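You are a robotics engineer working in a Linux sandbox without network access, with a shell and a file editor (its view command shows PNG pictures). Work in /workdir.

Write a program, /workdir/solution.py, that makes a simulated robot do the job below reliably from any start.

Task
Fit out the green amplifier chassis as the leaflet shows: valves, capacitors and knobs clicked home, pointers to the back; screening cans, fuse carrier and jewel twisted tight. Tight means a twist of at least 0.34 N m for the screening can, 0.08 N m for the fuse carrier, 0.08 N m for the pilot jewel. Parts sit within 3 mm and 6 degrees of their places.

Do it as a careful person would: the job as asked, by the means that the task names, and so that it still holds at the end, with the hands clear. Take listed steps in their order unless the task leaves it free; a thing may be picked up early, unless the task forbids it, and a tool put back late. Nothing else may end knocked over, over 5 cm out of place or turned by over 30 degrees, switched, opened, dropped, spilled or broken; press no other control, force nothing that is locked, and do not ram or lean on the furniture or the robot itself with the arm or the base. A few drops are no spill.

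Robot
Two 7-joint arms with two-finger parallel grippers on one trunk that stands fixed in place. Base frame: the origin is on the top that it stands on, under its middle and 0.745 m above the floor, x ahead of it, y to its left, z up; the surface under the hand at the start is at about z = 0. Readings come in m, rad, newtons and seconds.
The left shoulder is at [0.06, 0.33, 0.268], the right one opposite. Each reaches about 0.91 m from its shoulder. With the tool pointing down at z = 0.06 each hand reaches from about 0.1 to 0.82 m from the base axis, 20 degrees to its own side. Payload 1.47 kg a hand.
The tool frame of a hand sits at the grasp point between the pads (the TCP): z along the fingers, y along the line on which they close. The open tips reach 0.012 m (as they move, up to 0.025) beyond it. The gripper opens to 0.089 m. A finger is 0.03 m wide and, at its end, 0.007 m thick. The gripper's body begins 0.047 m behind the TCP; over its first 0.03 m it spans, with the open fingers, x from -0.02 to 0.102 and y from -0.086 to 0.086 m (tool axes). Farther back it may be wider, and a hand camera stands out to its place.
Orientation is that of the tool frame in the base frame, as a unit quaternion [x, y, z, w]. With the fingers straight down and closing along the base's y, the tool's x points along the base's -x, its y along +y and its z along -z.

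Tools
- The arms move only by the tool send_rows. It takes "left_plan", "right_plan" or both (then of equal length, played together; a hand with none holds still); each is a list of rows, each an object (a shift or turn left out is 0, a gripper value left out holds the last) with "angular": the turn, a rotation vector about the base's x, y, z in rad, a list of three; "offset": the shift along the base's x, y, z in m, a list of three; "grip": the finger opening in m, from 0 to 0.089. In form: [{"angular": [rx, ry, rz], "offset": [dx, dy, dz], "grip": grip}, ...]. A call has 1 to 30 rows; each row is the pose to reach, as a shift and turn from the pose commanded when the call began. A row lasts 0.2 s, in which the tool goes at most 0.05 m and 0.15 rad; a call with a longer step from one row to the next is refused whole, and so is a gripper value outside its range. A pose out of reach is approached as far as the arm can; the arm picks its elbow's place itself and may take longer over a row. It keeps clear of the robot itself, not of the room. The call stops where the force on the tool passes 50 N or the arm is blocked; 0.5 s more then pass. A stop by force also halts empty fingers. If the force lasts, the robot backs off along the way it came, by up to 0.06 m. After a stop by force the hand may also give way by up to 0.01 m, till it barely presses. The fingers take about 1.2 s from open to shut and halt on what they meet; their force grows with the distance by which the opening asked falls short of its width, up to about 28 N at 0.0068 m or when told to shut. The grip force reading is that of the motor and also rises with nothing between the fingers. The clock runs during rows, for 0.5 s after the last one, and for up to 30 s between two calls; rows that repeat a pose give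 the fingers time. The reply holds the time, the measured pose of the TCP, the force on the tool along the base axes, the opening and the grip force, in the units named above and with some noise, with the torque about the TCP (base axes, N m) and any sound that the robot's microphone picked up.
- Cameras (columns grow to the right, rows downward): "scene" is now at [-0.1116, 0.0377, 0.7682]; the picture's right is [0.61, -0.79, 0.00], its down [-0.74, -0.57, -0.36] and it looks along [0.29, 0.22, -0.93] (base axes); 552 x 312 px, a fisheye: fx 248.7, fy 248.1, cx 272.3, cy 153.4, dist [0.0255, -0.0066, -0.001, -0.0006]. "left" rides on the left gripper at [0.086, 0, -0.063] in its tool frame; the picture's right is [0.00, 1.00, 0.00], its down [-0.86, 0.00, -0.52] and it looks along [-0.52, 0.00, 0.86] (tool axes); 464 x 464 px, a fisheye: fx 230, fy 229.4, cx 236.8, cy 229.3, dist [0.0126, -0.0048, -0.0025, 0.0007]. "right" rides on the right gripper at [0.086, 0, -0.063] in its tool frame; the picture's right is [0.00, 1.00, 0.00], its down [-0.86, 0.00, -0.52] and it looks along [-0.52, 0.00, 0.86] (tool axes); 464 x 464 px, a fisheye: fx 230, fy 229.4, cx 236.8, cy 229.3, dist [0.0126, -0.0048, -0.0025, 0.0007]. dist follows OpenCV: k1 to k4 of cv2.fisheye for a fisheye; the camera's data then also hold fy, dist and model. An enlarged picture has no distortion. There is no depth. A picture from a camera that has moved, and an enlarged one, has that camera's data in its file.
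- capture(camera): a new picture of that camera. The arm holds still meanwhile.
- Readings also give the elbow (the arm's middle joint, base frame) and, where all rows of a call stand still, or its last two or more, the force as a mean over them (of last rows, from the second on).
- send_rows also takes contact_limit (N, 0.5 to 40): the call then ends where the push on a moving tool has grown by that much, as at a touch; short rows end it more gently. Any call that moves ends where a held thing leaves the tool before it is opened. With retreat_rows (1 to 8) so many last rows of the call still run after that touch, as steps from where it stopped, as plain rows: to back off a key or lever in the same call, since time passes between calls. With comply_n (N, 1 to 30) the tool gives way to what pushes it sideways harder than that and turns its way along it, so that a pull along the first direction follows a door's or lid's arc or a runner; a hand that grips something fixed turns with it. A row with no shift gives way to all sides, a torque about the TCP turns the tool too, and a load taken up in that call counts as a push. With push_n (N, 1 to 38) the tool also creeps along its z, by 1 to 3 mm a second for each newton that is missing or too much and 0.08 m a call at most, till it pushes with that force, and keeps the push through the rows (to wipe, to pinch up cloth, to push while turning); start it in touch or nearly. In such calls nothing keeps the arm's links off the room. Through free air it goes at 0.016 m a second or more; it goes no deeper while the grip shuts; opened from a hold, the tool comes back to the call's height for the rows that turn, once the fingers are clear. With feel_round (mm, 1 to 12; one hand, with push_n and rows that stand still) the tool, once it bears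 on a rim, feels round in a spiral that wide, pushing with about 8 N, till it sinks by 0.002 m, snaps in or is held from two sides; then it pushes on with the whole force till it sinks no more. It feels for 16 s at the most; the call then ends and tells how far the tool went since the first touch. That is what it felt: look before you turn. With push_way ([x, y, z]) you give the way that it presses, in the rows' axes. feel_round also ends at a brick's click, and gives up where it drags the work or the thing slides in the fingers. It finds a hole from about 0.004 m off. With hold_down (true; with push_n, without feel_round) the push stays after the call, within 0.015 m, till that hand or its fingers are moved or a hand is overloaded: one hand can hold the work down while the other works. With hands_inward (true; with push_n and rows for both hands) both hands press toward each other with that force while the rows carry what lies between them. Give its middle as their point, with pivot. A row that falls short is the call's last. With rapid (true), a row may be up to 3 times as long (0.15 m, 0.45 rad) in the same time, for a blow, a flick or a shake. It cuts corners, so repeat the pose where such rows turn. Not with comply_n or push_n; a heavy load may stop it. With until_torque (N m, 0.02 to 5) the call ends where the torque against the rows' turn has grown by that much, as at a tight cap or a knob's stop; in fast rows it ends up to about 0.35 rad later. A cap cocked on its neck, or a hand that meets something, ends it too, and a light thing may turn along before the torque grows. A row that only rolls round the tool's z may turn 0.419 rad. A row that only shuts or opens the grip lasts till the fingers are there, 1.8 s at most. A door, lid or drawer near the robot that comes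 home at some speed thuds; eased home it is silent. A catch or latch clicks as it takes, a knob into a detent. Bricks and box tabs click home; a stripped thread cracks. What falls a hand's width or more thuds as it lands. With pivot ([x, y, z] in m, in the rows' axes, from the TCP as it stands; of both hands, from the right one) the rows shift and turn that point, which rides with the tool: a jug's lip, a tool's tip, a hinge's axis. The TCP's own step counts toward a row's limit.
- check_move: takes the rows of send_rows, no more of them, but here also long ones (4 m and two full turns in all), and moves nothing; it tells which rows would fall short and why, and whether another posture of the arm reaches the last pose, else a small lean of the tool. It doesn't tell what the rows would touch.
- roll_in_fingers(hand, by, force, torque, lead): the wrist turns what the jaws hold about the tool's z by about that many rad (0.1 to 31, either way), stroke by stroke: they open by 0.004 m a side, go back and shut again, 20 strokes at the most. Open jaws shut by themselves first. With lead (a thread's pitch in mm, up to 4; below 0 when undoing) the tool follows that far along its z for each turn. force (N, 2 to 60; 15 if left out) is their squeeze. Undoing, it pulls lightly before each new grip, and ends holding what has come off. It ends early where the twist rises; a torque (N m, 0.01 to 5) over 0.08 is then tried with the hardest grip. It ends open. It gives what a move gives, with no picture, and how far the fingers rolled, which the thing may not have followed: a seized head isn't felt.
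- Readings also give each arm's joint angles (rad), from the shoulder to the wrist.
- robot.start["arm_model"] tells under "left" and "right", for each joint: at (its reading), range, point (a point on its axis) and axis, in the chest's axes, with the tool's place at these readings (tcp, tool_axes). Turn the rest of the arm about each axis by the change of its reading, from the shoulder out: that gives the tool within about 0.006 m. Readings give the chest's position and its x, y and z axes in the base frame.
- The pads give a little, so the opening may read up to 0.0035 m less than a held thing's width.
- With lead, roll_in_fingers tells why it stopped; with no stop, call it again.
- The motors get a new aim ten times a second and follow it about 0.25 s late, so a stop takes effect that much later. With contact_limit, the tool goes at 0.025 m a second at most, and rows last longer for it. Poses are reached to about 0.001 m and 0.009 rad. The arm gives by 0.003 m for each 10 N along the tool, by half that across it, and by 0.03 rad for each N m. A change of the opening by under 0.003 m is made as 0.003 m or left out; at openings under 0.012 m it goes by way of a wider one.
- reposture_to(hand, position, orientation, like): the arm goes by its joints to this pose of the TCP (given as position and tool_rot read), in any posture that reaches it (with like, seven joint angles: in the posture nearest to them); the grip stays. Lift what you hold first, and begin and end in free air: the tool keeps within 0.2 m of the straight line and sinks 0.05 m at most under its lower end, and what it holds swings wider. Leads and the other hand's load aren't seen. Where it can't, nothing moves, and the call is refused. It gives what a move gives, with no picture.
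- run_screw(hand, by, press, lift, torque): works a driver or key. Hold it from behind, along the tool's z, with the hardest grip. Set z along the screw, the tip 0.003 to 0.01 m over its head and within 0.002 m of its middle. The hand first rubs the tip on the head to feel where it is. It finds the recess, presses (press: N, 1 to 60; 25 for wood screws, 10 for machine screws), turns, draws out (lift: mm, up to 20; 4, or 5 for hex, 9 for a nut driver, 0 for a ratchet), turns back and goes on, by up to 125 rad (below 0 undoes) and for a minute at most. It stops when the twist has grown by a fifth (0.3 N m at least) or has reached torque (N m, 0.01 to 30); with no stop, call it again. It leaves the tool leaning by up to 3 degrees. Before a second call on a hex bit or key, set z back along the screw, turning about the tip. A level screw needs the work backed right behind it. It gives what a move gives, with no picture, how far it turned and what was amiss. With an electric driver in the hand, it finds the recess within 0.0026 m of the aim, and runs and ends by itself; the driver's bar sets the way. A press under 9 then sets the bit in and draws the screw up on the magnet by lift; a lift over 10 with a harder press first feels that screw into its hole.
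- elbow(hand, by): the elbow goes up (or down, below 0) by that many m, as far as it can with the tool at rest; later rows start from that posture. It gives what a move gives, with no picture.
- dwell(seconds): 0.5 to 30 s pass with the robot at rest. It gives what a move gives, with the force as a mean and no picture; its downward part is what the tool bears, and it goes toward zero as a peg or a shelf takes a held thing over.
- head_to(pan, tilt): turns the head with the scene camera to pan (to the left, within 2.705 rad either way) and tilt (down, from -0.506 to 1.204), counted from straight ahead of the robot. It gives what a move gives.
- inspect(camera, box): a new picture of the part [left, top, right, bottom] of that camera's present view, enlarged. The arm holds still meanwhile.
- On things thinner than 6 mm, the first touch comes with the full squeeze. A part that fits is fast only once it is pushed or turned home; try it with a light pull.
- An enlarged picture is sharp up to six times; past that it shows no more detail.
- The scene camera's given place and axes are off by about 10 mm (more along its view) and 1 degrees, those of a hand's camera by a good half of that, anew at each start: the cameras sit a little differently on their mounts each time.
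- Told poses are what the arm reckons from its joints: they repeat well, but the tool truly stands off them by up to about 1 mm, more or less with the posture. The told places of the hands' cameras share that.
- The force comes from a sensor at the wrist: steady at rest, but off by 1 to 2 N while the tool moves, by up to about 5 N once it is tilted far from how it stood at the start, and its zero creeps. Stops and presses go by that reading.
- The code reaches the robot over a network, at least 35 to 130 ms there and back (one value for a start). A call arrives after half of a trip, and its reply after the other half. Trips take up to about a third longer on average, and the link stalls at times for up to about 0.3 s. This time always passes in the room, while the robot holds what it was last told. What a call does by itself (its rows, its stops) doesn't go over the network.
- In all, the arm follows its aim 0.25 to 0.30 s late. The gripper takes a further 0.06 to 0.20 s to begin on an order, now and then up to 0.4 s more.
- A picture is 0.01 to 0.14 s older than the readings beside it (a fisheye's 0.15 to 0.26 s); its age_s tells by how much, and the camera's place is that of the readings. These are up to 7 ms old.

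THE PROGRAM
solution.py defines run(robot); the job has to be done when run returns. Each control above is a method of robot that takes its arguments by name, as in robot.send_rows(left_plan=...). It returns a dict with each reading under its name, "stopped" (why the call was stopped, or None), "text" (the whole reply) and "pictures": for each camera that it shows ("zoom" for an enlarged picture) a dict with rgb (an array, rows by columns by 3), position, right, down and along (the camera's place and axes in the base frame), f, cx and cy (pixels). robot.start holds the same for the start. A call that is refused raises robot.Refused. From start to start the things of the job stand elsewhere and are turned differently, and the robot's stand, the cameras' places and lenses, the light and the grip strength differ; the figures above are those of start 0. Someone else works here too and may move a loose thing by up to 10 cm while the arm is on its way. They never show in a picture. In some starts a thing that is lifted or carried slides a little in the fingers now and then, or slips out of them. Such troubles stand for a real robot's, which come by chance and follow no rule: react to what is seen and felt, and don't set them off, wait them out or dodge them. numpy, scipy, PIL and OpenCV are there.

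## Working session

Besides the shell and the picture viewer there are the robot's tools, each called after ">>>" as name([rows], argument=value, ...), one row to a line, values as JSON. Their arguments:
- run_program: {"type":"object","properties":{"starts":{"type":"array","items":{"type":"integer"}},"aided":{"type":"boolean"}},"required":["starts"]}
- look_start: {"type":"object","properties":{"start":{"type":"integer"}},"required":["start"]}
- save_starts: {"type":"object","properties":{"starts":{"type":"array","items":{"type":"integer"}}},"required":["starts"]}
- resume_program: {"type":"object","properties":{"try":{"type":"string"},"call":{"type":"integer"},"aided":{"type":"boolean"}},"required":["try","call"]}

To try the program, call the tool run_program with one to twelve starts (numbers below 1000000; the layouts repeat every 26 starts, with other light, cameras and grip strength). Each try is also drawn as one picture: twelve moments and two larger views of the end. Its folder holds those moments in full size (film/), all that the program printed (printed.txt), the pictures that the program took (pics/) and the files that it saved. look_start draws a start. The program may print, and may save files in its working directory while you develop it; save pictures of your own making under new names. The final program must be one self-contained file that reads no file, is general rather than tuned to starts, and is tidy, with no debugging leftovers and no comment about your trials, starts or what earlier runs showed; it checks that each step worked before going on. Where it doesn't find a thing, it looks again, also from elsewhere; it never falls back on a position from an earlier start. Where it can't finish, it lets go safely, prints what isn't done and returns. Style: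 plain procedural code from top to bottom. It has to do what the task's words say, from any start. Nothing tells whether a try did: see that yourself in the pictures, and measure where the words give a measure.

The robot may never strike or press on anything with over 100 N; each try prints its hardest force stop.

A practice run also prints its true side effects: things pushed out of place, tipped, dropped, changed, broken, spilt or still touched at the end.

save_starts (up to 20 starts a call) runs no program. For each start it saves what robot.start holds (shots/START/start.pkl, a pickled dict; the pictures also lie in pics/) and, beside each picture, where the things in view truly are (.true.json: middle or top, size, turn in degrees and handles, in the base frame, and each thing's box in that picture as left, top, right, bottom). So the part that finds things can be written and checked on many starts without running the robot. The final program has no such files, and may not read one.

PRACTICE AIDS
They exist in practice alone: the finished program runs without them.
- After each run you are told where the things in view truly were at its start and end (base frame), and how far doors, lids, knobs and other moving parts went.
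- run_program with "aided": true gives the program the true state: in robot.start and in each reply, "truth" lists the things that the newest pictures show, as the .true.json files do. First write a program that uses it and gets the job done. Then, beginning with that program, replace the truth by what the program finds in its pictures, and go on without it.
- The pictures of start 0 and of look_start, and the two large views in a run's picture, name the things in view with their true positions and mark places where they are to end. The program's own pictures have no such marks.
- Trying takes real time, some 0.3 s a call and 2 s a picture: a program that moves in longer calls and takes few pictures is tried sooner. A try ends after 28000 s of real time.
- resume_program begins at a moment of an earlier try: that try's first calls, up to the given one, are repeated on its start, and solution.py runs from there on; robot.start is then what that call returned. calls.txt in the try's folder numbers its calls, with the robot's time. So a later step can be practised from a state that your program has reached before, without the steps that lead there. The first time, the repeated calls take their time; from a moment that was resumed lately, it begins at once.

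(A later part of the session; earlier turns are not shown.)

```bash
cd /workdir; cat dev/src/j_stock.py
```

```text
# ---------------------------------------------------------------- taking stock

LOOKOUTS = [(-400, -130), (-420, 140), (-150, -210), (-150, 160), (100, 160), (130, -190), (370, 130), (370, -130)]
TILE = 125                                  # mm between the middles of the pictures of a search


def loose(kind):
    return [part for part in PARTS if part['kind'] == kind and not part.get('fitted')]


def forget(part):
    PARTS[:] = [other for other in PARTS if other is not part]


def suspect(part):
    """Whether a part looked so poor, or has been missed so often, that it may be a false sighting."""
    return part.get('doubt', 0) >= 3


def missing(kind):
    return len(PLACES[kind]) - sum(part['kind'] == kind and not suspect(part) for part in PARTS)


def spine_of(part):
    return part['at'] + np.linspace(0.2, 0.8, 5)[:, None] * height_of(part['kind']) * part['axes'][:, 2]


def collides(part, others):
    """Whether this pose runs through a fixed thing or through one of the other parts."""
    others = [other for other in others if other['kind'] == part['kind'] or not suspect(other)]
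    solids = [solid for name, solid in BENCH['solids'].items() if name != 'leaflet']
    return (clearance(spine_of(part), 0, solids + [solid for other in others for solid in part_solids(other)]) < 0.001
            or any(clearance(spine_of(other), 0, part_solids(part)) < 0.001 for other in others))


def in_rack(kind, point, reach):
    poses = [{'kind': kind, 'at': on_bench(*hole), 'axes': np.eye(3)} for hole in RACK_HOLES.get(kind, ())]
    return [dict(pose, racked=True) for pose in poses if np.linalg.norm((pose['at'] - point)[:2]) < reach]


def scan(hand, lookout, tiles, side):
    """Pictures of the tiles round a lookout (bench mm), each with its middle; and a wide picture."""
    if not look_at(hand, on_bench(*lookout, 130), 0.245, side):
        return [], None
    pictures = [(zoom(hand, point, 0.125), point) for point in [on_bench(*tile, 15) for tile in tiles]]
    return [pair for pair in pictures if pair[0]], photograph(hand)


def sightings(picture, point):
    """All that may be a missing part in this picture."""
    view, found = study(picture, point, 0.135, 0.0005), []
    for kind in SHAPES:
        if missing(kind) > 0:
            poses = [pose for pose in search(view, kind, point, 0.092, 0.002, rest_turns(kind, 24), 8)
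                     if pose['score'] > 200]
            found += [rate([view], refine([view], pose, (0.01, 0.01, 0.002, 0.1, 0.1, 0.3))) for pose in poses]
            found += [rate([view], pose) for pose in in_rack(kind, point, 0.092)]
    return [pose for pose in found if pose['colour'] > 0.4 and pose['sharp'] > 0.4 and pose['score'] > 400
            and corners_of(pose)[:, 2].min() < floor_under(middle_of(pose)) + 0.02]


def survey(hand, side, reach=(5, 3)):
    """Search the bench, so many tiles to each side. The pictures from the back also place the leaflet."""
    tiles = grid(np.zeros(2), np.eye(2), TILE * vec(*reach), TILE).reshape(-1, 2)
    nearest = np.linalg.norm(tiles[:, None] - LOOKOUTS, axis=-1).argmin(1)
    pictures, wides = [], []
    for k, lookout in enumerate(LOOKOUTS):
        more, wide = scan(hand, lookout, tiles[nearest == k], side)
        pictures += more
        if wide and abs(lookout[0]) < 200 and lookout[1] > 0:
            wides.append(wide)
    if wides and 'leaflet foot' not in BENCH['solids']:
        find_leaflet(wides)
    dbg_pictures(pictures, wides)
    return [pose for picture, point in pictures for pose in sightings(picture, point)]


def search_round(hand, point, side):
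    """Search the neighbourhood of a point."""
    middle = in_bench(point)[:2]
    tiles = middle + TILE / 2 * np.array([(1, 1), (1, -1), (-1, -1), (-1, 1)])
    return [pose for picture, point in scan(hand, middle, tiles, side)[0] for pose in sightings(picture, point)]


def close_view(hand, part):
    half = 0.065 if height_of(part['kind']) > 0.05 else 0.045
    picture = zoom(hand, middle_of(part), half)
    dbg_keep(picture, 'close', part=dict(part))
    return picture and study(picture, middle_of(part), half, half / 210)


def settled(part):
    """The pose made exact, where it is next to a plain way of resting."""
    kind, middle, axes = part['kind'], middle_of(part), part['axes']
    floors = {floor_under(corner) for corner in corners_of(part)[::3]}
    if abs(axes[2, 2]) > 0.994:
        axis = np.sign(axes[2, 2]) * UP
    elif abs(axes[2, 2]) < 0.06 and kind != 'knob':
        axis = unit(axes[:, 2] * (1, 1, 0)) - 0.022 * UP * (kind == 'footed valve')
    else:
        return part
    pose = placed(kind, middle, frame(axis, axes[:, 0]))
    drop = max(floors) - corners_of(pose)[:, 2].min()
    return dict(part, at=pose['at'] + drop * UP, axes=pose['axes']) if abs(drop) < 0.0025 else part


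def best_fit(views, part):
    """The pose near that of the part that suits the views best."""
    kind, middle = part['kind'], middle_of(part)
    poses = [leaning for pose in search(views[0], kind, middle, 0.016, 0.001, rest_turns(kind, 72), 6)
             for leaning in leanings(views[0], pose)]
    fits = [rate(views, settled(refine(views, pose, (0.01, 0.01, 0.004, 0.2, 0.2, 0.3))))
            for pose in poses + [placed(kind, middle, part['axes'])]]
    fits += [rate(views, refine(views, pose, (3e-4, 3e-4, 1e-4, 1e-3, 1e-3, 1e-3))) for pose in in_rack(kind, middle, 0.03)]
    return max(fits, key=lambda fit: fit['score'] * (1.2 if fit.get('racked') else 1))


def top_shows(view, part):
    """Above 0 if the end that the view shows looks like the part's top, which is how the pose has it.
    A can has a small hole in its top and a wide one below; a capacitor's top is lighter than its wall."""
    axis = part['axes'][:, 2]
    end = part['at'] + height_of(part['kind']) * axis
    if part['kind'] == 'can':
        return (ring_in(view, end, axis, 0.0058) - ring_in(view, end, axis, 0.0121) + 0.08) / 0.17
    reds, wall = view['logs'][..., 0], paint(view, part, len(view['rgb']))[0] == 0
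    face = sample(reds, project(view, grid(end, part['axes'], 0.007, 0.001)))
    return (np.median(face) - np.median(reds[wall]) - 0.28) / 0.25 if wall.any() else 0


def right_way_up(views, part):
    """The part with its ends the right way round, and whether the views leave no doubt of that."""
    kind, middle, vote = part['kind'], middle_of(part), 0
    if kind not in ('can', 'capacitor'):
        return dict(part, sure=True)
    other_way = dict(part, **placed(kind, middle, part['axes'] @ about_y(np.pi)))
    for view in views:
        facing = unit(view['eye'] - middle) @ part['axes'][:, 2]
        if abs(facing) > 0.48:
            vote += top_shows(view, part) if facing > 0 else -top_shows(view, other_way)
    return dict(part if vote >= 0 else other_way, sure=abs(vote) > 1, vote=abs(vote))


def has_brown_foot(views, part):
    reds = [view['looks'][paint(view, part, len(view['rgb']))[0] == 1, 1] for view in views]
    return part['kind'] == 'footed valve' and np.mean(np.concatenate(reds) > 0.42) > 0.35


def merit(fit):
    """Above 0 for a fit that can be trusted. Plain glass is mimicked by so much that it has to fit better."""
    return min(fit['colour'], 1.2) + 4 * fit['sharp'] - (4.3 if fit['kind'] == 'small valve' and not fit.get('racked') else 3.7)


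def mistaken(views, fit):
    """Whether a long part of another kind covers the same pixels and suits the views better."""
    def cover(part):
        return np.array([paint(view, part, len(view['rgb']))[0] >= 0 for view in views])

    poses = [leaning for kind in ('can', 'small valve', 'footed valve') if kind != fit['kind']
             for pose in search(views[0], kind, middle_of(fit), 0.04, 0.002, rest_turns(kind, 24), 3)
             for leaning in leanings(views[0], pose)]
    rivals = [rate(views, refine(views, pose, (0.01, 0.01, 0.006, 0.2, 0.2, 0.3))) for pose in poses]
    return any(rival['score'] > 1.3 * fit['score'] and merit(rival) > 0
               and (cover(rival) & cover(fit)).sum() > 0.6 * cover(fit).sum() for rival in rivals)


def examine(hand, part):
    """Look at a part from close by and from several sides, and note its pose. False if it is not there."""
    views, fit, side, credit = [], part, UP, -np.inf
    for look in range(4):
        if look_at(hand, middle_of(fit), 0.19, side, [part], [view['eye'] for view in views]):
            view = close_view(hand, fit)
            if view:
                views.append(view)
                fit = right_way_up(views, best_fit(views, fit))
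                dbg_fit('examine %d' % look, fit, views)
                credit = max(credit, merit(fit) - 0.4 * (len(views) == 1))
                if len(views) >= 2 and (credit < -0.5 or merit(fit) > 0.6 and fit['sure']):
                    break
        homeward = unit((on_bench(100, -60, 0) - middle_of(fit)) * (1, 1, 0))
        axis = fit['axes'][:, 2] * (1, 1, 0)
        along = unit(axis) * np.sign(axis @ homeward) if abs(fit['axes'][2, 2]) < 0.7 else homeward
        side = unit(UP + 1.1 * about_z((0, np.pi, 1.2, 0)[look]) @ along)
    if credit < 0 or collides(fit, [other for other in PARTS if other.get('examined')]) or mistaken(views, fit):
        return False
    part.update(at=fit['at'], axes=fit['axes'], sure=fit['sure'], brown=has_brown_foot(views, fit), examined=True)
    part.setdefault('doubt', 3 * (credit < 0.6))
    dbg('  credit %.2f' % credit, 'SUSPECT' if suspect(part) else '') if credit < 0.8 else dbg
    return True


def take_stock(hand, candidates=()):
    """Fill the gaps in the set of parts from the candidates, and examine each part that may have moved."""
    while True:
        for pose in sorted(candidates, key=lambda pose: -pose['score'] * (3 if pose.get('racked') else 1)):
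            if missing(pose['kind']) > 0 and not collides(pose, PARTS):
                PARTS.append({key: pose[key] for key in ('kind', 'at', 'axes')})
        unseen = [part for part in PARTS if not part.get('examined')]
        if not unseen:
            break
        part = min(unseen, key=lambda part: np.linalg.norm(part['at'] - pose_of(hand)[0]))
        kind, middle = part['kind'], middle_of(part)
        candidates = [pose for pose in candidates
                      if pose['kind'] != kind or np.linalg.norm(middle_of(pose) - middle) > 0.015]
        if not examine(hand, part):
            dbg('  not there:', kind, in_bench(middle).round())
            forget(part)
            if 'doubt' in part:
                candidates += search_round(hand, middle, UP)
    PARTS[:] = [part for part in PARTS if not suspect(part) or missing(part['kind']) > 0]
```

```bash
cd /workdir; cat dev/src/k_work.py dev/src/l_twist.py
```

```text
# ---------------------------------------------------------------- handling

ENTRY = {                                   # mm above its seat at which a part first meets its fitting
    'knob': 13, 'jewel': 18, 'fuse': 19, 'capacitor': 18, 'small valve': 8, 'can': 63, 'footed valve': 14,
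}
TWISTED = {                                 # mm above its seat at which a part rests when it is ready to be turned
    'jewel': 4.5, 'fuse': 5, 'can': 3,
}


def holding(hand):
    """Whether the fingers are still as far apart as the part is wide."""
    return gap_of(hand) > HELD[hand]['width'] - 0.005


def bar(way):
    BARRED.append((way['position'], way['axes']))


def carried(hand):
    return in_base(HELD[hand], *pose_of(hand))


def grip_to(hand, gap):
    if abs(gap_of(hand) - gap) > 0.002:
        set_grip(hand, gap)


def back_out(hand, back):
    """Draw the tool straight back, with the robot's own guard against a touch."""
    return slide(hand, pose_of(hand)[0] + back, step=0.015)


def lift(hand, back):
    """Raise what the hand holds into free air: straight up if there is room, or else the way the hand came."""
    (position, axes), solids = pose_of(hand), obstacles(hand)
    for rise in (0.07 * UP, 0.045 * UP, back + 0.02 * UP, back):
        joints = follow(hand, joints_of(hand), position + rise, axes)
        way = position + np.linspace(0.3, 1, 6)[:, None] * rise
        if (joints is not None and arm_room(hand, joints[None], tool_balls(hand), solids)[0] > 0.005
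                and room_for(way, axes, hand_balls(gap_of(hand)), solids).min() > 0):
            break
    slide(hand, position + min(0.012, rise[2]) * UP, step=0.006)
    slide(hand, position + rise, step=0.015)
    return rise


def still_there(hand, part):
    """Whether the part still lies as it was seen, judged from just before it."""
    view = close_view(hand, part)
    if not view or outline(view, part) is None:
        return True
    fit = rate([view], refine([view], part, (0.003, 0.003, 0.0003, 0.01, 0.01, 0.1)))
    shift, telling = middle_of(fit) - middle_of(part), 0 if part['kind'] == 'knob' else 2
    dbg_fit('before', fit, [view], shift=shift)
    return (merit(fit) > -0.9 and np.linalg.norm(shift) < 0.0045
            and fit['axes'][:, telling] @ part['axes'][:, telling] > 0.99)


def pick(hand, part, found):
    """Take the part as planned and lift it. False if the hand comes away empty."""
    position, axes, back = found['position'], found['axes'], found['back']
    grip_to(hand, found['gap'])
    if not go_and_settle(hand, found['joints'], (position + back, axes)):
        bar(found)
        return False
    part['examined'] = False
    if not still_there(hand, part) and np.linalg.norm(part.get('balked', np.inf) - middle_of(part)) > 0.003:
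        part['balked'] = middle_of(part)
        return False
    if slide(hand, position, axes, step=0.02, contact_limit=6):
        set_grip(hand, 0)
        dbg('  gripped %.1f of %.1f' % (gap_of(hand) / MM, found['width'] / MM), NOW[hand + '_ft_force'], 'off', (pose_of(hand)[0] - position) / MM)
        if -0.004 < gap_of(hand) - found['width'] < 0.003:
            HELD[hand] = dict(found['held'], width=found['width'], seen=part)
            forget(part)
            found['rise'] = lift(hand, back)
            return still_held(hand)
        set_grip(hand, min(0.089, max(found['gap'], gap_of(hand) + 0.006)))
    dbg('  pick failed', (pose_of(hand)[0] - position) / MM, NOW[hand + '_ft_force'])
    part['doubt'] += 1
    bar(found)
    back_out(hand, position + back - pose_of(hand)[0])
    return False


def still_held(hand):
    """Whether the part is still in the hand. If it is not, it is noted as lying somewhere below."""
    if not holding(hand):
        call('dwell', seconds=2)
    if gap_of(hand) > 0.004:
        return True
    print('The %s slipped out of the fingers.' % HELD[hand]['kind'])
    dbg('  SLIPPED at', in_bench(pose_of(hand)[0]).round())
    lying = placed(HELD[hand]['kind'], middle_of(carried(hand)), about_y(np.pi / 2))
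    leave(hand, dict(lying, at=lying['at'] + (floor_under(lying['at']) - corners_of(lying)[:, 2].min()) * UP))
    return False


def leave(hand, pose, **state):
    """Note that the held part now has this pose."""
    part = HELD.pop(hand)['seen']
    part.update(at=pose['at'], axes=pose['axes'], **state)
    PARTS.append(part)
    return part


def let_go(hand, back, **state):
    pose = carried(hand)
    set_grip(hand, min(0.089, HELD[hand]['width'] + LET_GO))
    part = leave(hand, pose, **state)
    back_out(hand, back)
    return part


def poses_in_hand(hand):
    """The pose of the part in the hand as it was believed and as the camera sees it now, the likelier first.
    The part may have slid along the pads or swung between them."""
    part, (position, axes) = carried(hand), pose_of(hand)
    view = close_view(hand, part)
    if not view:
        return [HELD[hand]] * 2

    def seen_from(x, z, angle):
        swung = turn(angle * axes[:, 1])
        start = placed(part['kind'], position + swung @ (middle_of(part) - position) + axes @ vec(x, 0, z) * MM,
                       swung @ part['axes'])
        return rate([view], refine([view], start, (0.003, 0.0005, 0.003, 0.02, 0.15, 0.02), axes=axes))

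    def likeliest(fits):
        return max(fits, key=lambda fit: fit['sharp'] - 8 * np.linalg.norm(middle_of(fit) - middle_of(part)))

    shifts, was = ((0, 0), (5, 0), (-5, 0), (0, 6), (0, -6)), rate([view], part)
    fit = likeliest([seen_from(x, z, 0) for x, z in shifts])
    if fit['sharp'] < 0.85:
        fit = likeliest([fit] + [seen_from(x, z, angle) for x, z in shifts for angle in (0.25, -0.25, 0.5, -0.5)])
    seen = dict(HELD[hand], **in_tool(fit, position, axes))
    dbg_fit('in hand', fit, [view], was=was, axes=axes)
    moved = fit['sharp'] - was['sharp'] > (0.09 if fit['sharp'] > 0.9 else 0.15)
    return [seen, HELD[hand]] if moved else [HELD[hand], seen]


def put_down(hand, put):
    """Carry the held part to where the plan puts it, lower it till it touches and let it go."""
    position, axes, back = put['position'], put['axes'], put['back']
    arrived = travel(hand, put['joints'], (position + back, axes))
    if not still_held(hand):
        return
    if not arrived or not slide(hand, position + 0.012 * UP, axes, step=0.015):
        bar(put)
        return
    for _ in range(3):
        slide(hand, position - 0.003 * UP, axes, step=0.003, contact_limit=4)
        if pose_of(hand)[0][2] < position[2] + 0.002:
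            break
    dbg('  put down', (pose_of(hand)[0] - position) / MM, NOW[hand + '_ft_force'])
    if still_held(hand):
        let_go(hand, back)


def get_rid(hand, found):
    """Empty the hand safely: where the part was taken from, on a free spot, or else straight below."""
    if hand in HELD and 'rise' in found:
        joints = follow(hand, found['joints'], found['position'] + found['rise'], found['axes'])
        put_down(hand, dict(found, joints=found['joints'] if joints is None else joints, back=found['rise']))
    for _ in range(3):
        if hand in HELD:
            held, spots = HELD[hand], free_spots(hand, carried(hand))
            put = way_to_put(hand, held, held['width'], rests(held, held['width'], spots), obstacles(hand))
            if put:
                put_down(hand, put)
    if hand in HELD:
        slide(hand, pose_of(hand)[0] * (1, 1, 0), step=0.01, contact_limit=6)
        let_go(hand, 0.06 * UP)


def shove(hand, part):
    """Push a part out of a tight spot with the shut fingers. False if there is no way to do that."""
    way = plan_push(hand, part)
    if not way:
        return False
    position, axes, back, push = way['position'], way['axes'], way['back'], way['push']
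    dbg('  push plan', part['kind'], in_bench(middle_of(part)).round(), (push @ BENCH['axes'] / MM).round(), (BENCH['axes'].T @ axes).T.round(1).tolist())
    set_grip(hand, 0)
    bar(way)
    if go_and_settle(hand, way['joints'], (position + back, axes)):
        if slide(hand, position, axes, step=0.02, contact_limit=6):
            slide(hand, position + push + 0.004 * unit(push), axes, step=0.01, contact_limit=6)
            dbg('  pushed', ((pose_of(hand)[0] - position) @ BENCH['axes'] / MM).round(), NOW[hand + '_ft_force'])
            part['at'] = part['at'] + (pose_of(hand)[0] - position - 0.004 * unit(push)) * (1, 1, 0)
            back_out(hand, -0.004 * unit(push))
        back_out(hand, back)
    part['examined'] = False
    return True


def press(hand, force, **options):
    """Push straight down with this force for a moment. True if something was heard to snap home."""
    reply = send(hand, [{'offset': [0, 0, 0]}] * 8, push_n=force, push_way=[0, 0, -1], **options)
    dbg('  press', force, 'at', in_bench(carried(hand)['at']).round(1) if hand in HELD else '', NOW[hand + '_ft_force'], reply['stopped'] or '', heard(reply))
    return 'snap' in heard(reply)


def heard(reply):
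    return ' '.join(line for line in reply['text'].splitlines() if line.startswith('heard'))


def push_home(hand, goal):
    """Push the held part from just over its fitting into it, and hard only if it has entered. True once it
    has snapped in, or for a part that is twisted, once it lies deep enough."""
    kind = goal['kind']

    def height():
        return (carried(hand)['at'] - goal['at'])[2] / MM

    for _ in range(20):
        before = height()
        if press(hand, 6, comply_n=1):
            return True
        if before - height() < 1.5 or not holding(hand):
            break
    if kind in TWISTED or not holding(hand):
        return holding(hand) and height() < TWISTED[kind] + 5
    before = height()
    if press(hand, 14, comply_n=1):
        return True
    entered = height() < 0.5 * ENTRY[kind] or (before - height() > 1.1 and 'valve' in kind)
    return entered and holding(hand) and (press(hand, 26) or press(hand, 26))


def insert(hand, put):
    """Bring the held part over its place and into it. False, with the part still held or lost, if it fails."""
    goal = put['goal']
    arrived = go_and_settle(hand, put['joints'], (put['position'] + put['back'], put['axes']))
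    if not still_held(hand) or not arrived or not holding(hand):
        return False
    for attempt in range(6):
        likelier, other = poses_in_hand(hand)
        HELD[hand] = other if attempt == 1 else likelier
        position, axes = tool_for(HELD[hand], goal)
        if np.linalg.norm(turn_between(put['axes'], axes)) > 0.17:
            break
        aside = 0.0022 * about_z((0, 0, 0, 2, 1, 3)[attempt] * np.pi / 2) @ unit(np.cross(axes[:, 1], UP)) * (attempt > 1)
        over = position + aside + (ENTRY[goal['kind']] + 4) * MM * UP
        slide(hand, over, axes, step=0.012, contact_limit=8)
        if apart(pose_of(hand), (vec(*over[:2], pose_of(hand)[0][2]), axes)) > 0.004:
            break
        if push_home(hand, goal):
            return True
        if not still_held(hand):
            return False
        slide(hand, vec(*pose_of(hand)[0][:2], over[2] + 0.003), step=0.01)
    slide(hand, put['position'] + put['back'], put['axes'], step=0.015)
    return False


# ---------------------------------------------------------------- twisting

TWIST_GRIP = {'jewel': 5, 'fuse': 21, 'can': 55}        # mm up the part at which the fingertips hold it


def grip_from_above(hand, part, yaws, sweep):
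    """Take hold of a part that stands in its place, with room to turn it clockwise."""
    width = 2 * max(radius for radius, _, _ in HULLS[part['kind']]) * MM
    position = part['at'] + (TWIST_GRIP[part['kind']] * MM + fingertip(width)) * UP
    balls, solids, ways = hand_balls(width + 0.008), obstacles(hand, [part]), []
    for yaw in yaws:
        axes = about_z(BENCH['yaw'] + yaw) @ about_y(np.pi)
        way = way_in(hand, position, axes, balls, solids, [0.05 * UP])
        if way:
            joints = way['joints'] + np.linspace(0, sweep, 7)[:, None] * JOINT_SIGN[hand] * np.eye(7)[6]
            if within_limits(joints).all():
                room = room_for(position, axes @ about_z(vec(0, sweep)), balls, solids).min()
                ways.append(dict(way, cost=way['cost'] - 100 * min(room, 0.005)))
    if not ways:
        return False
    way = min(ways, key=lambda way: way['cost'])
    grip_to(hand, width + 0.008)
    if not travel(hand, way['joints'], (position + way['back'], way['axes'])):
        bar(way)
        return False
    if slide(hand, position, way['axes'], step=0.02, contact_limit=6):
        NOW['idle torque'] = NOW[hand + '_torque'][2]
        set_grip(hand, 0)
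        dbg('  gripped for the twist %.1f of %.1f' % (gap_of(hand) / MM, width / MM), NOW[hand + '_ft_force'], joints_of(hand))
        if abs(gap_of(hand) - width) < 0.003:
            return True
        set_grip(hand, width + 0.008)
    back_out(hand, position + way['back'] - pose_of(hand)[0])
    return False


def screw_in(hand, part):
    """Roll the jewel or the fuse carrier in the fingers until the twist rises."""
    if not any(grip_from_above(hand, part, np.arange(12) * np.pi / 6, 1.0) for _ in range(4)):
        return False
    tight = False
    for _ in range(5):
        reply = call('roll_in_fingers', hand=hand, by=8.0, lead=1.5, torque=0.12, force=15)
        dbg('  roll', in_bench(pose_of(hand)[0]).round(1), reply['text'].split('chest axes')[-1][60:].replace('\n', ' | ')[-200:])
        tight = 'twist' in reply['text']
        if tight:
            break
    back_out(hand, 0.05 * UP)
    return tight


def roll(hand, angle, **options):
    """Turn the tool clockwise, seen from above. True if the twist reached the limit given."""
    rows = [{'angular': [0, 0, -0.125 * k]} for k in range(1, round(angle / 0.125) + 1)]
    return 'torque' in (send(hand, rows, **options)['stopped'] or '')


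def twist_can(hand, part):
    """Turn the can clockwise, pressing it down at first, until the wrist feels more than the twist asked.
    The wrist springs back when it stops, so a short turn follows before the fingers open."""
    strokes = 0
    for _ in range(9):
        if not grip_from_above(hand, part, np.radians([45, 225, 35, 215, 55, 235]), 1.75):
            continue
        load, tight = NOW[hand + '_torque'][2] - NOW['idle torque'], False
        R0 = pose_of(hand)[1]
        if strokes:
            tight = roll(hand, 1.25, until_torque=max(0.05, max(0.36, 0.4 - 0.01 * strokes) - load))
            dbg('  stroke turned %.2f' % turn_between(R0, pose_of(hand)[1])[2], dbg_yaw(hand, part))
            roll(hand, 0.5)
        else:
            roll(hand, 1.75, until_torque=0.45, push_n=5)
        dbg('  twist', strokes, 'load %.2f turned %.2f tq %.2f' % (load, turn_between(R0, pose_of(hand)[1])[2], NOW[hand + '_torque'][2] - NOW['idle torque']), in_bench(pose_of(hand)[0]).round(1), 'TIGHT' if tight else '', dbg_yaw(hand, part))
        set_grip(hand, 0.038)
        back_out(hand, 0.05 * UP)
        if tight:
            return True
        strokes += 1
    return False
```

```bash
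cd /workdir; cat dev/src/m_main.py dev/src/z_dev.py
```

```text
# ---------------------------------------------------------------- the job

ORDER = ('knob', 'jewel', 'fuse', 'capacitor', 'small valve', 'can', 'footed valve')


def move_aside(hand, part, found):
    dbg('  rest plan', part['kind'], in_bench(middle_of(part)).round(), 'cost %.1f' % found['cost'], '->', in_bench(middle_of(found['put']['goal'])).round(), found['put']['goal']['axes'][:, 2].round(1))
    part['moves'] = part.get('moves', 0) + 1
    if pick(hand, part, found):
        put_down(hand, found['put'])
        get_rid(hand, found)


def make_room(hand, parts):
    """Move a loose neighbour away from parts that the hand cannot get at. False if there is none to move."""
    others = [(np.linalg.norm(middle_of(other) - middle_of(part)), other) for part in parts for other in PARTS
              if other is not part and not other.get('fitted') and other['kind'] != 'small valve']
    for gap, other in sorted(others, key=lambda pair: pair[0]):
        found = gap < 0.13 and plan_rest(hand, other)
        if found:
            move_aside(hand, other, found)
            return True
    return False


def clear_the_back(hand):
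    """Fetch the tall parts from behind the chassis, before fitted ones stand in the way."""
    for _ in range(10):
        behind = [part for part in PARTS if part['kind'] in ORDER[3:] and part.get('fetched', 0) < 4
                  and in_bench(middle_of(part))[1] > 85 and abs(in_bench(middle_of(part))[0]) < 200]
        if not behind:
            break
        part = min(behind, key=lambda part: part.get('fetched', 0))
        part['fetched'], found = part.get('fetched', 0) + 1, plan_rest(hand, part)
        if found:
            move_aside(hand, part, found)
        else:
            shove(hand, part)
        take_stock(hand)


def candidates_for(hand, kind, place):
    """The loose parts that belong in this place. If there is none beyond suspicion, the bench is searched
    again; and if that brings nothing better, the suspects are believed."""
    for side in (None, UP, unit(on_bench(0, -500, 1000) - on_bench(0, 0, 0))):
        take_stock(hand, () if side is None else survey(hand, side))
        parts = [part for part in loose(kind) if part['brown'] == (place == BROWN_SOCKET)]
        if not all(map(suspect, parts)):
            return [part for part in parts if not suspect(part)]
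    for part in parts:
        part['doubt'] = -np.inf
    return parts


def choose(hand, parts, place):
    """The part to take next and the plan for it: into the place if that is easy enough, or else to a
    better spot on the bench."""
    plans = [(part, plan_fit(hand, part, place)) for part in parts if part['sure'] or part.get('moves', 0) > 1]
    plans = [(found['cost'] - 1.5 * part.get('moves', 0), part, dict(found, fits=True)) for part, found in plans if found]
    if min([cost for cost, _, _ in plans], default=np.inf) > 2.2:
        others = [(part, plan_rest(hand, part)) for part in parts]
        plans += [(1.5 + 0.5 * found['cost'] + part.get('moves', 0), part, found) for part, found in others if found]
    return min(plans, key=lambda option: option[0], default=(0, None, None))[1:]


def fit(hand, kind, place):
    """Bring a part of this kind into this place, and twist it tight if it is made for that."""
    BARRED.clear()
    for _ in range(20):
        if BENCH.pop('doubted', False):
            follow_chassis(hand)
        parts = candidates_for(hand, kind, place)
        part, found = choose(hand, parts, place)
        if not found:
            dbg('  NO PLAN', len(parts), len(BARRED))
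            if not (parts and BARRED or make_room(hand, parts) or any(shove(hand, part) for part in parts)):
                for part in parts:
                    part['doubt'] += 3
                if not any(map(suspect, parts)):
                    return False
            BARRED.clear()
        elif not found.get('fits'):
            move_aside(hand, part, found)
        else:
            dbg('  fit plan', in_bench(middle_of(part)).round(), 'cost %.1f' % found['cost'], 'lean %.0f' % np.degrees(np.arccos(min(1, -found['held']['axes'][2, 2]))))
            if pick(hand, part, found):
                if insert(hand, found['put']):
                    break
                dbg('  INSERT FAILED')
                bar(found['put'])
                BENCH['doubted'] = True
                get_rid(hand, found)
    else:
        return False
    let_go(hand, found['put']['back'], fitted=True, examined=True)
    part.update(at=on_bench(*place[:2], SEATED[kind] + TWISTED.get(kind, 0)), axes=found['put']['goal']['axes'])
    BARRED.clear()
    return kind not in TWISTED or (twist_can if kind == 'can' else screw_in)(hand, part)


def name_of(kind, place):
    if kind == 'footed valve':
        return 'the brown-footed valve' if place == BROWN_SOCKET else 'a black-footed valve'
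    return {'jewel': 'the pilot jewel', 'fuse': 'the fuse carrier', 'can': 'a screening can'}.get(kind, 'a ' + kind)


def try_to_fit(hand, kind, place):
    """Fit a part. If the robot refuses a call, empty the hand and try once more."""
    for _ in range(2):
        try:
            return fit(hand, kind, place)
        except NOW['robot'].Refused as refusal:
            print('The robot refused a call:', refusal)
            get_rid(hand, {})
    return False


def run(robot):
    NOW.update(robot.start, robot=robot)
    note_mounts(robot.start['pictures'])
    hand = 'left'
    if not find_chassis():
        print('Nothing is done: the chassis was not found.')
        return
    take_turn(hand)
    if not (calibrate(hand) or calibrate(hand)):
        print('Nothing is done: the sockets could not be measured.')
        return
    take_stock(hand, survey(hand, UP, (4, 2)))
    if any(missing(kind) > 0 for kind in PLACES):
        dbg_stock()
        take_stock(hand, survey(hand, unit(on_bench(0, -500, 1000) - on_bench(0, 0, 0))))
    dbg_stock()
    clear_the_back(hand)
    undone = []
    for kind in ORDER:
        for place in PLACES[kind]:
            dbg_step(kind, place)
            if (kind == 'can' and ('small valve', place) in undone) or not try_to_fit(hand, kind, place):
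                undone.append((kind, place))
                dbg('FAILED', kind)
    travel(hand, PARKED[hand])
    print('Not done: ' + ', '.join(name_of(*step) for step in undone) if undone else 'All parts are fitted.')
import pickle, time, traceback
np.set_printoptions(precision=2, suppress=True, linewidth=170)
LOG=[]; DEV={'n':0,'out':open('dbg.txt','w'),'ims':[],'cpu':time.process_time()}
KIND={'pointer knob':'knob','pilot jewel':'jewel','fuse carrier':'fuse','tall can capacitor':'capacitor','small glass valve':'small valve','screening can':'can','black-footed valve':'footed valve','brown-footed valve':'footed valve'}
def dbg(*a):
    print('%4d %6.1f'%(DEV['n'],NOW.get('clock',0)),*a,file=DEV['out'],flush=True)
_call=call
def call(name, **a):
    q0={h:joints_of(h) for h in HANDS}; DEV['n']+=1
    try: r=_call(name,**a)
    except Exception as e:
        DEV['refused']=DEV.get('refused',0)+1; DEV['n']-=1
        if name!='reposture_to': dbg('REFUSED',name,str(e)[:200])
        raise
    if name=='reposture_to':
        h=a['hand']; err=np.abs(joints_of(h)-a['like']).max()
        if err>0.5 or r['stopped']: dbg('  SWING %s dq %.2f err %.2f'%(h,np.abs(q0[h]-a['like']).max(),err),(1000*(pose_of(h)[0]-a['position'])).round(1),r['stopped'] or '')
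    elif r.get('stopped'): dbg('  STOP',name,r['stopped'][:160])
    if heard(r) and 'push_n' not in a: dbg('  HEARD',name,heard(r))
    return r
def dbg_keep(view,tag,**k):
    if view is None: return None
    v={a:b for a,b in view.items() if a!='rgb'}; v.update(k); v['tag']=tag; v['png']=cv2.imencode('.png',view['rgb'])[1]; v['truth']=NOW.get('truth'); v['clock']=NOW['clock']; v['n']=DEV['n']
    for h in HANDS: v[h]=(pose_of(h),joints_of(h),gap_of(h))
    v['bench']=(BENCH['origin'],BENCH['yaw']); v['solids']=dict(BENCH['solids']); v['parts']=[dict(p) for p in PARTS]; v['held']=dict(HELD.get('left',{}))
    v['mounts']={h:{a:b for a,b in m.items() if a!='rgb'} for h,m in MOUNTS.items()}; LOG.append(v); return view
def dbg_pictures(pictures,wides):
    for p,c in pictures: dbg_keep(p,'tile',point=c)
    for w in wides: dbg_keep(w,'wide')
    dbg('survey',len(pictures),'tiles; leaflet','leaflet foot' in BENCH['solids'])
def dbg_err(p,axes=None):
    T=[t for t in NOW.get('truth') or [] if KIND.get(t['name'])==p['kind']]
    m=middle_of(p)+(p['axes'][:,0]*0.0023 if p['kind']=='knob' else 0)
    if not T: return ''
    t=min(T,key=lambda t:np.linalg.norm(m-t['centre'])); e=(m-t['centre'])/MM
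    return 'err %s tilt %.0f/%d'%((e if axes is None else e@axes).round(1),np.degrees(np.arccos(np.clip(p['axes'][2,2],-1,1))),t['tilt'])
def dbg_fit(tag,fit,views,shift=None,was=None,axes=None):
    s='  %s %s %s sc %.0f col %.2f sh %.2f %s'%(tag,fit['kind'],in_bench(middle_of(fit)).round(),fit['score'],fit['colour'],fit['sharp'],dbg_err(fit,axes))+(' vote %.1f'%fit['vote'] if tag[0]=='e' and 'vote' in fit else '')
    if shift is not None: s+=' shift %s'%(shift/MM).round(1)
    if was is not None: s+=' | moved %s rot %s was sh %.2f %s'%(((middle_of(fit)-middle_of(was))@axes/MM).round(1),np.degrees(turn_between(was['axes'],fit['axes'])@axes).round(1),was['sharp'],dbg_err(was,axes))
    dbg(s); w=views[-1]; im=w['rgb'].copy()
    for p,c in ((was,(0,255,255)),(fit,(255,255,0))):
        o=p and outline(w,p)
        if o:
            for u in project(w,o[0]): cv2.circle(im,tuple(np.int32(u*16).tolist()),10,c,-1,cv2.LINE_AA,4)
    cv2.putText(im,'%d %s'%(DEV['n'],tag),(3,18),0,0.6,(255,255,0),1,cv2.LINE_AA); DEV['ims'].append((DEV['n'],tag,cv2.imencode('.jpg',im[:,:,::-1])[1]))
def dbg_stock():
    dbg('STOCK',{k:sum(p['kind']==k for p in PARTS) for k in PLACES},'unsure',[p['kind'] for p in PARTS if not p['sure']],'cpu %.0f'%(time.process_time()-DEV['cpu']))
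def dbg_step(kind,place):
    dbg('STEP',kind,place[:2],'ref',DEV.get('refused',0),'cpu %.0f'%(time.process_time()-DEV['cpu']))
    DEV.setdefault('states',{})[DEV['n']]=pickle.dumps((dict(BENCH),PARTS,MOUNTS,kind,place))
_run=run
def run(robot):
    try: _run(robot)
    except Exception:
        dbg(traceback.format_exc()); print(traceback.format_exc()[-400:])
    finally:
        pickle.dump(LOG,open('log.pkl','wb')); pickle.dump(DEV['ims'],open('ims.pkl','wb')); pickle.dump(DEV.get('states'),open('states.pkl','wb'))

def dbg_yaw(hand,part):
    if not NOW.get('truth'): return ''
    call('capture',camera=hand); T=[t for t in NOW.get('truth') or [] if t['name']=='screening can']
    return min(T,key=lambda t:np.linalg.norm(middle_of(part)-t['centre']))['yaw'] if T else ''
```

```bash
cd /workdir; grep -h 'HEARD' runs/0*/dbg.txt | sed -E 's/^ *[0-9]+ +[0-9.]+ +//' | cut -c1-110 | sort | uniq -c | sort -rn | head -20; grep -l 'pop' runs/0*/dbg.txt; echo; grep 'SLIPPED' runs/0[23]*/dbg.txt | cut -c1-110
```

```text
      3 HEARD reposture_to heard: thud
      1 HEARD send_rows heard: pop
runs/033_start52/dbg.txt

runs/024_start11/dbg.txt: 222  270.1   SLIPPED at [121. 153. 105.]
runs/024_start11/dbg.txt: 486  833.9   SLIPPED at [-238.  165.  110.]
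runs/024_start11/dbg.txt: 792 1321.5   SLIPPED at [-260.  -95.  245.]
runs/024_start13/dbg.txt: 904 1503.1   SLIPPED at [223.  87. 110.]
runs/026_start36/dbg.txt: 222  281.1   SLIPPED at [ -7. 145. 108.]
runs/026_start36/dbg.txt: 306  420.9   SLIPPED at [ 32. -65. 127.]
runs/026_start42/dbg.txt: 322  428.2   SLIPPED at [302. -26. 108.]
runs/030_start50/dbg.txt: 646 1117.8   SLIPPED at [-232. -221.  103.]
runs/031_start29/dbg.txt: 426  727.4   SLIPPED at [450.  34.  69.]
runs/032_start37/dbg.txt: 595  971.7   SLIPPED at [199. 164. 188.]
runs/032_start57/dbg.txt: 357  526.3   SLIPPED at [ 537. -283.  280.]
runs/032_start57/dbg.txt: 507  909.9   SLIPPED at [-385.  -38.  113.]
runs/033_start53/dbg.txt: 277  368.9   SLIPPED at [ 81. -57. 130.]
runs/033_start60/dbg.txt: 251  339.0   SLIPPED at [ 79. -56. 132.]
runs/033_start63/dbg.txt: 430  747.3   SLIPPED at [-349.   33.  114.]
runs/033_start67/dbg.txt: 220  294.7   SLIPPED at [117. 152. 105.]
```

```bash
cd /workdir; cat dev/mock.py | cut -c1-220
```

```text
"""kinematic stand-in for the robot: tests planning and travel over the layouts"""
exec(open('/workdir/dev/load.py').read()); exec(open('/workdir/dev/lay.py').read())
v=enter(load('022_start0')[0]); M={}; OUT=[]
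class Robot:
    class Refused(Exception): pass
    def reply(s,stopped=None,text=''):
        p,R=forward('left',M['q'])[:2]
        return {'left_joint angles':M['q'],'left_position':p,'left_tool_rot':Rotation.from_matrix(R).as_quat(),'left_finger_gap':M['gap'],'stopped':stopped,'text':text,'left_ft_force':[0,0,0],'left_torque':[0,0,0]}
    def dwell(s,seconds): return s.reply()
    def roll_in_fingers(s,**k): M['gap']+=0.008; return s.reply(text='twist')
    def reposture_to(s,hand,position,like,orientation):
        q=follow(hand,np.array(like),np.array(position),Rotation.from_quat(orientation).as_matrix())
        if q is None: OUT.append('ref'); raise s.Refused()
        M['q']=q; M['n']+=1; return s.reply()
    def send_rows(s,left_plan,push_n=None,until_torque=None,**k):
        p,R=forward('left',M['q'])[:2]
        if until_torque: return s.reply('torque')
        if push_n:
            h=HELD['left']; d=carried('left')['at'][2]-(SEATED[h['kind']]+TWISTED.get(h['kind'],0))*MM; left_plan=[{'offset':[0,0,-min(d,0.02)]}]
        for r in left_plan:
            if 'grip' in r: M['gap']=r['grip'] or M['width']
            else:
                q=follow('left',M['q'],p+r.get('offset',0),turn(r.get('angular',[0,0,0]))@R)
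                if q is None: OUT.append('short'); break
                M['q']=q
        return s.reply(text='heard: snap' if push_n and d<0.02 and h['kind'] not in TWISTED else '')
_pick=pick
def pick(hand,part,found): M['width']=found['width']; return _pick(hand,part,found)
_gfa=grip_from_above
def grip_from_above(hand,part,*a):
    M['width']=2*max(r for r,_,_ in HULLS[part['kind']])*MM; ok=_gfa(hand,part,*a)
    if not ok: OUT.append('NOTWIST')
    return ok
close_view=lambda *a:None
def examine(hand,part):
    if not look_at(hand,middle_of(part),0.19,UP,[part]): OUT.append('NOLOOK')
    a=part['axes']
    if part.get('moves'):
        if a[2,2]>0.5: part.update(axes=frame(UP,a[:,0]),at=vec(*part['at'][:2],floor_under(part['at'])))
        elif part['kind']=='knob' and abs(a[2,2])<0.5:
            z=unit(a[:,2]*(1,1,0)); x=np.cross(UP,z); x*=np.sign(x@a[:,0]); B=np.c_[x,np.cross(z,x),z]; sg=np.sign(B[2,1])
            B=B@turn([0.3*sg,0,0]) if RANDOM.random()<0.5 else B@turn([0.17*sg,0,0])@about_z(-0.33*sg)
            n=placed('knob',middle_of(part),B); n['at']=n['at']+UP*(floor_under(n['at'])-corners_of(n)[:,2].min()); part.update(n); assert B[2,2]<0
    part.update(examined=True,sure=True,doubt=part.get('doubt',0)); part.setdefault('brown',False); return True
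survey=lambda *a:[]
def dbg(*a):
    t=' '.join(map(str,a)).strip()
    if t.startswith('fit plan'): OUT.append('F%s'%t.split()[-1])
    elif t.startswith('rest plan'): OUT.append('r')
    elif t.startswith(('travel','pick failed','NO PLAN','INSERT','FAILED')): 
        OUT.append('<t%s>'%t.split()[2] if t.startswith('travel') else '<'+' '.join(t.split())[:12]+'>')
        if len(OUT)>150: raise TimeoutError
def dbg_step(kind,place): OUT.append('|'+kind[:2])
WAYS=[]
_fw=find_way
def find_way(hand,start,goal,balls,solids):
    w=_fw(hand,start,goal,balls,solids)
    if w is None and not(WAYS and np.allclose(WAYS[-1][0],start)): WAYS.append((start,goal,balls,solids))
    return w
def scatter(rng):
    """the other worker: shift parts by up to 10 cm onto level ground"""
    for p in PARTS:
        if p['kind']=='small valve' or p['axes'][2,2]>0.9 and p['kind']=='footed valve' or rng.random()>0.35: continue
        for _ in range(30):
            a=rng.uniform(0,6.3); m=middle_of(p)+rng.uniform(0.03,0.1)*vec(np.cos(a),np.sin(a),0)
            ax=p['axes'] if p['kind']=='knob' or abs(p['axes'][2,2])>0.9 else frame(p['axes'][:,2]*(1,1,0))
            n=placed(p['kind'],m,about_z(rng.uniform(-0.5,0.5))@ax); F={floor_under(c) for c in corners_of(n)}
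            if len(F)>1 or max(F)>0.02: continue
            n['at']=n['at']+UP*(max(F)-corners_of(n)[:,2].min()); b=part_balls(n)
            if min(distance(b[:,:3],s).min() for s in obstacles('left',[p,'board','label']))>0.008: p.update(n); break
def play(s,flip,seed=None):
    PARTS[:]=layout(s,flip); HELD.clear(); OUT.clear(); t0=time.time(); hand='left'
    M.update(q=vec(-0.9,-0.5,0.5,2.08,0.28,1.55,2.7),gap=0.088,n=0); NOW['robot']=Robot(); NOW.update(NOW['robot'].reply()); NOW['right_joint angles']=PARKED['right']
    if seed is not None: scatter(np.random.default_rng(seed))
    for p in PARTS: p.update(examined=True,sure=True,doubt=0); p.setdefault('brown',False)
    clear_the_back(hand)
    for kind in ORDER:
        for place in PLACES[kind]:
            dbg_step(kind,place)
            if [p for p in loose(kind) if p['brown']==(place==BROWN_SOCKET)] and not fit(hand,kind,place): OUT.append('!!FAILED %s'%[(in_bench(middle_of(p)).round(),p['axes'][:,2].round(1)) for p in loose(kind)])
    print(s,flip,seed,'%.0fs'%(time.time()-t0),M['n'],''.join(OUT),flush=True)
if __name__=='__main__':
    for a in sys.argv[1:]:
        try: play(*map(int,a.split(',')))
        except TimeoutError: print(a,'STUCK',''.join(OUT)[:300],flush=True)
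        pickle.dump(WAYS,open('/workdir/dev/ways_%s.pkl'%sys.argv[1],'wb'))
```

```bash
cd /workdir; cat dev/show.sh; . dev/show.sh; show 033_start53 255 300 | cut -c1-190; echo; show 033_start60 228 262 | cut -c1-190; echo; show 026_start36 285 312 | cut -c1-190
```

```text
show () 
{ 
    awk -v a=$2 -v b=$3 '($1+0>=a && $1+0<=b)' runs/$1/dbg.txt | grep -v 'changed by as much' | sed -E 's/ +/ /g; s/\[ /[/g' | cut -c1-200;
    echo
}
 258 331.5 in hand knob [129. -62. 104.] sc 1437 col 0.75 sh 0.93 err [-0.5 0.3 0.6] tilt 2/1 | moved [-0.2 -0.2 1. ] rot [-0.2 2.2 0.1] was sh 0.89 err [-0.3 0.5 -0.5] tilt 0/1
 260 335.3 press 6 at [127.4 -60.8 66.6] [-1.3, 0.2, 6.2] 
 261 337.5 press 6 at [127.5 -60.9 66.6] [0.0, -0.1, 6.5] 
 262 339.7 press 14 at [127.5 -60.9 66.4] [-0.7, -0.6, 14.0] 
 263 341.9 press 26 at [127.7 -61.2 65.5] [-6.4, 4.1, 25.9] heard: snap
 265 344.6 STEP knob (80, -62) ref 0 cpu 138
 265 344.6 fit plan [346. 118. 22.] cost 0.1 lean 0
 270 353.0 before knob [346. 119. 22.] sc 3364 col 2.97 sh 0.98 err [0.8 1.4 -0.5] tilt 0/0 shift [-0. -0.2 0. ]
 272 358.1 gripped 13.1 of 12.8 [-0.1, -0.2, -0.2] off [-0.14 0.32 -0.64]
 276 366.3 SWING left dq 1.43 err 0.03 [2.9 -4. 3.3] stopped (left hand): the held thing left the tool; the commanded pose is now the measured one
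 276 366.3 travel failed 0 2 [0.12 -0.4 0.2 2.73 0.1 0.8 2.57] [0.14 -0.4 0.17 2.74 0.09 0.8 2.59]
 277 368.9 SLIPPED at [81. -57. 130.]
 277 368.9 INSERT FAILED
 293 380.7 CHASSIS 4 22 (array([0.15, 0.36, 0.03]), np.float64(0.044213158288423676))
 296 383.7 examine 0 knob [63. -35. 72.] sc 3176 col 2.99 sh 1.00 err [0.1 0.6 -1.5] tilt 0/0
 299 391.8 examine 1 knob [63. -36. 72.] sc 5360 col 2.66 sh 0.85 err [-0.4 1. -1.5] tilt 0/0
 299 391.8 fit plan [63. -36. 72.] cost 0.6 lean 8


 230 299.1 in hand knob [128. -62. 105.] sc 1627 col 0.71 sh 0.96 err [0. 0.1 0.7] tilt 1/0 | moved [-0.7 -0. 0.6] rot [0.2 1. 0.1] was sh 0.95 err [0.7 0.2 0.1] tilt 0/0
 232 303.0 press 6 at [128.1 -61.3 69.2] [0.8, 0.1, 0.8] 
 233 305.3 press 6 at [127.9 -60.9 66.1] [-0.3, 1.5, 7.3] 
 234 307.6 press 6 at [127.9 -61. 66.1] [1.0, 0.9, 4.9] 
 235 309.8 press 14 at [127.7 -60.9 65.9] [-0.6, 0.6, 14.4] 
 236 312.1 press 26 at [127.7 -60.9 64.8] [-6.9, 3.4, 28.1] heard: snap
 238 314.9 STEP knob (80, -62) ref 0 cpu 128
 238 314.9 fit plan [233. 53. 22.] cost 0.1 lean 0
 244 323.3 before knob [232. 53. 22.] sc 3194 col 2.66 sh 0.97 err [0.4 0.5 -0.5] tilt 0/0 shift [0.3 0.3 0. ]
 246 328.8 gripped 12.7 of 12.8 [0.2, 0.5, 0.7] off [-0.82 -0.46 0.06]
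 250 336.4 SWING left dq 1.63 err 0.05 [5.1 -3.8 5.4] stopped (left hand): the held thing left the tool; the commanded pose is now the measured one
 250 336.4 travel failed 0 2 [0.12 -0.39 0.22 2.72 0.08 0.81 2.57] [0.14 -0.4 0.17 2.74 0.09 0.8 2.59]
 251 339.0 SLIPPED at [79. -56. 132.]
 251 339.0 INSERT FAILED


 286 386.6 in hand knob [80. -62. 105.] sc 1604 col 1.06 sh 0.91 err [-1.5 0.2 0.4] tilt 1/0 | moved [-0.4 -0. 0.4] rot [0.2 1.2 0. ] was sh 0.90 err [-1.1 0.2 0. ] tilt 0/0
 288 390.4 press 6 at [80. -62. 65.9] [-0.2, 0.3, 2.2] 
 289 392.6 press 6 at [80. -62.2 65.9] [0.7, -0.2, 4.4] 
 290 394.9 press 14 at [79.7 -62. 65.7] [-0.2, -1.1, 13.4] 
 291 397.1 press 26 at [79.8 -62.2 64.7] [-7.6, 2.2, 27.1] heard: snap
 293 399.6 STEP knob (32, -62) ref 2 cpu 118
 293 399.6 fit plan [40. -139. 22.] cost 0.2 lean 8
 299 405.9 before knob [40. -139. 22.] sc 2790 col 2.03 sh 0.95 err [-0.8 -0.1 -0.5] tilt 0/0 shift [-0.3 0. 0. ]
 301 411.1 gripped 13.1 of 12.8 [0.1, 0.1, -0.4] off [0.35 0.12 -0.13]
 305 418.2 SWING left dq 0.91 err 0.01 [0.2 -0.3 0.3] stopped (left hand): the held thing left the tool; the commanded pose is now the measured one
 305 418.2 travel failed 0 2 [-0.1 -0.39 0.26 2.76 0.28 0.68 2.28] [-0.09 -0.39 0.24 2.76 0.28 0.68 2.29]
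 306 420.9 SLIPPED at [32. -65. 127.]
 306 420.9 INSERT FAILED
 309 423.5 examine 0 knob [31. -63. 79.] sc -755 col -1.97 sh 0.46 err [-36.6 -15.4 4.5] tilt 96/107
 312 431.7 examine 1 knob [30. -64. 80.] sc -1467 col -1.56 sh 0.47 err [-36.6 -13.7 5.4] tilt 100/107
 312 431.7 not there: knob [32. -62. 79.]
```

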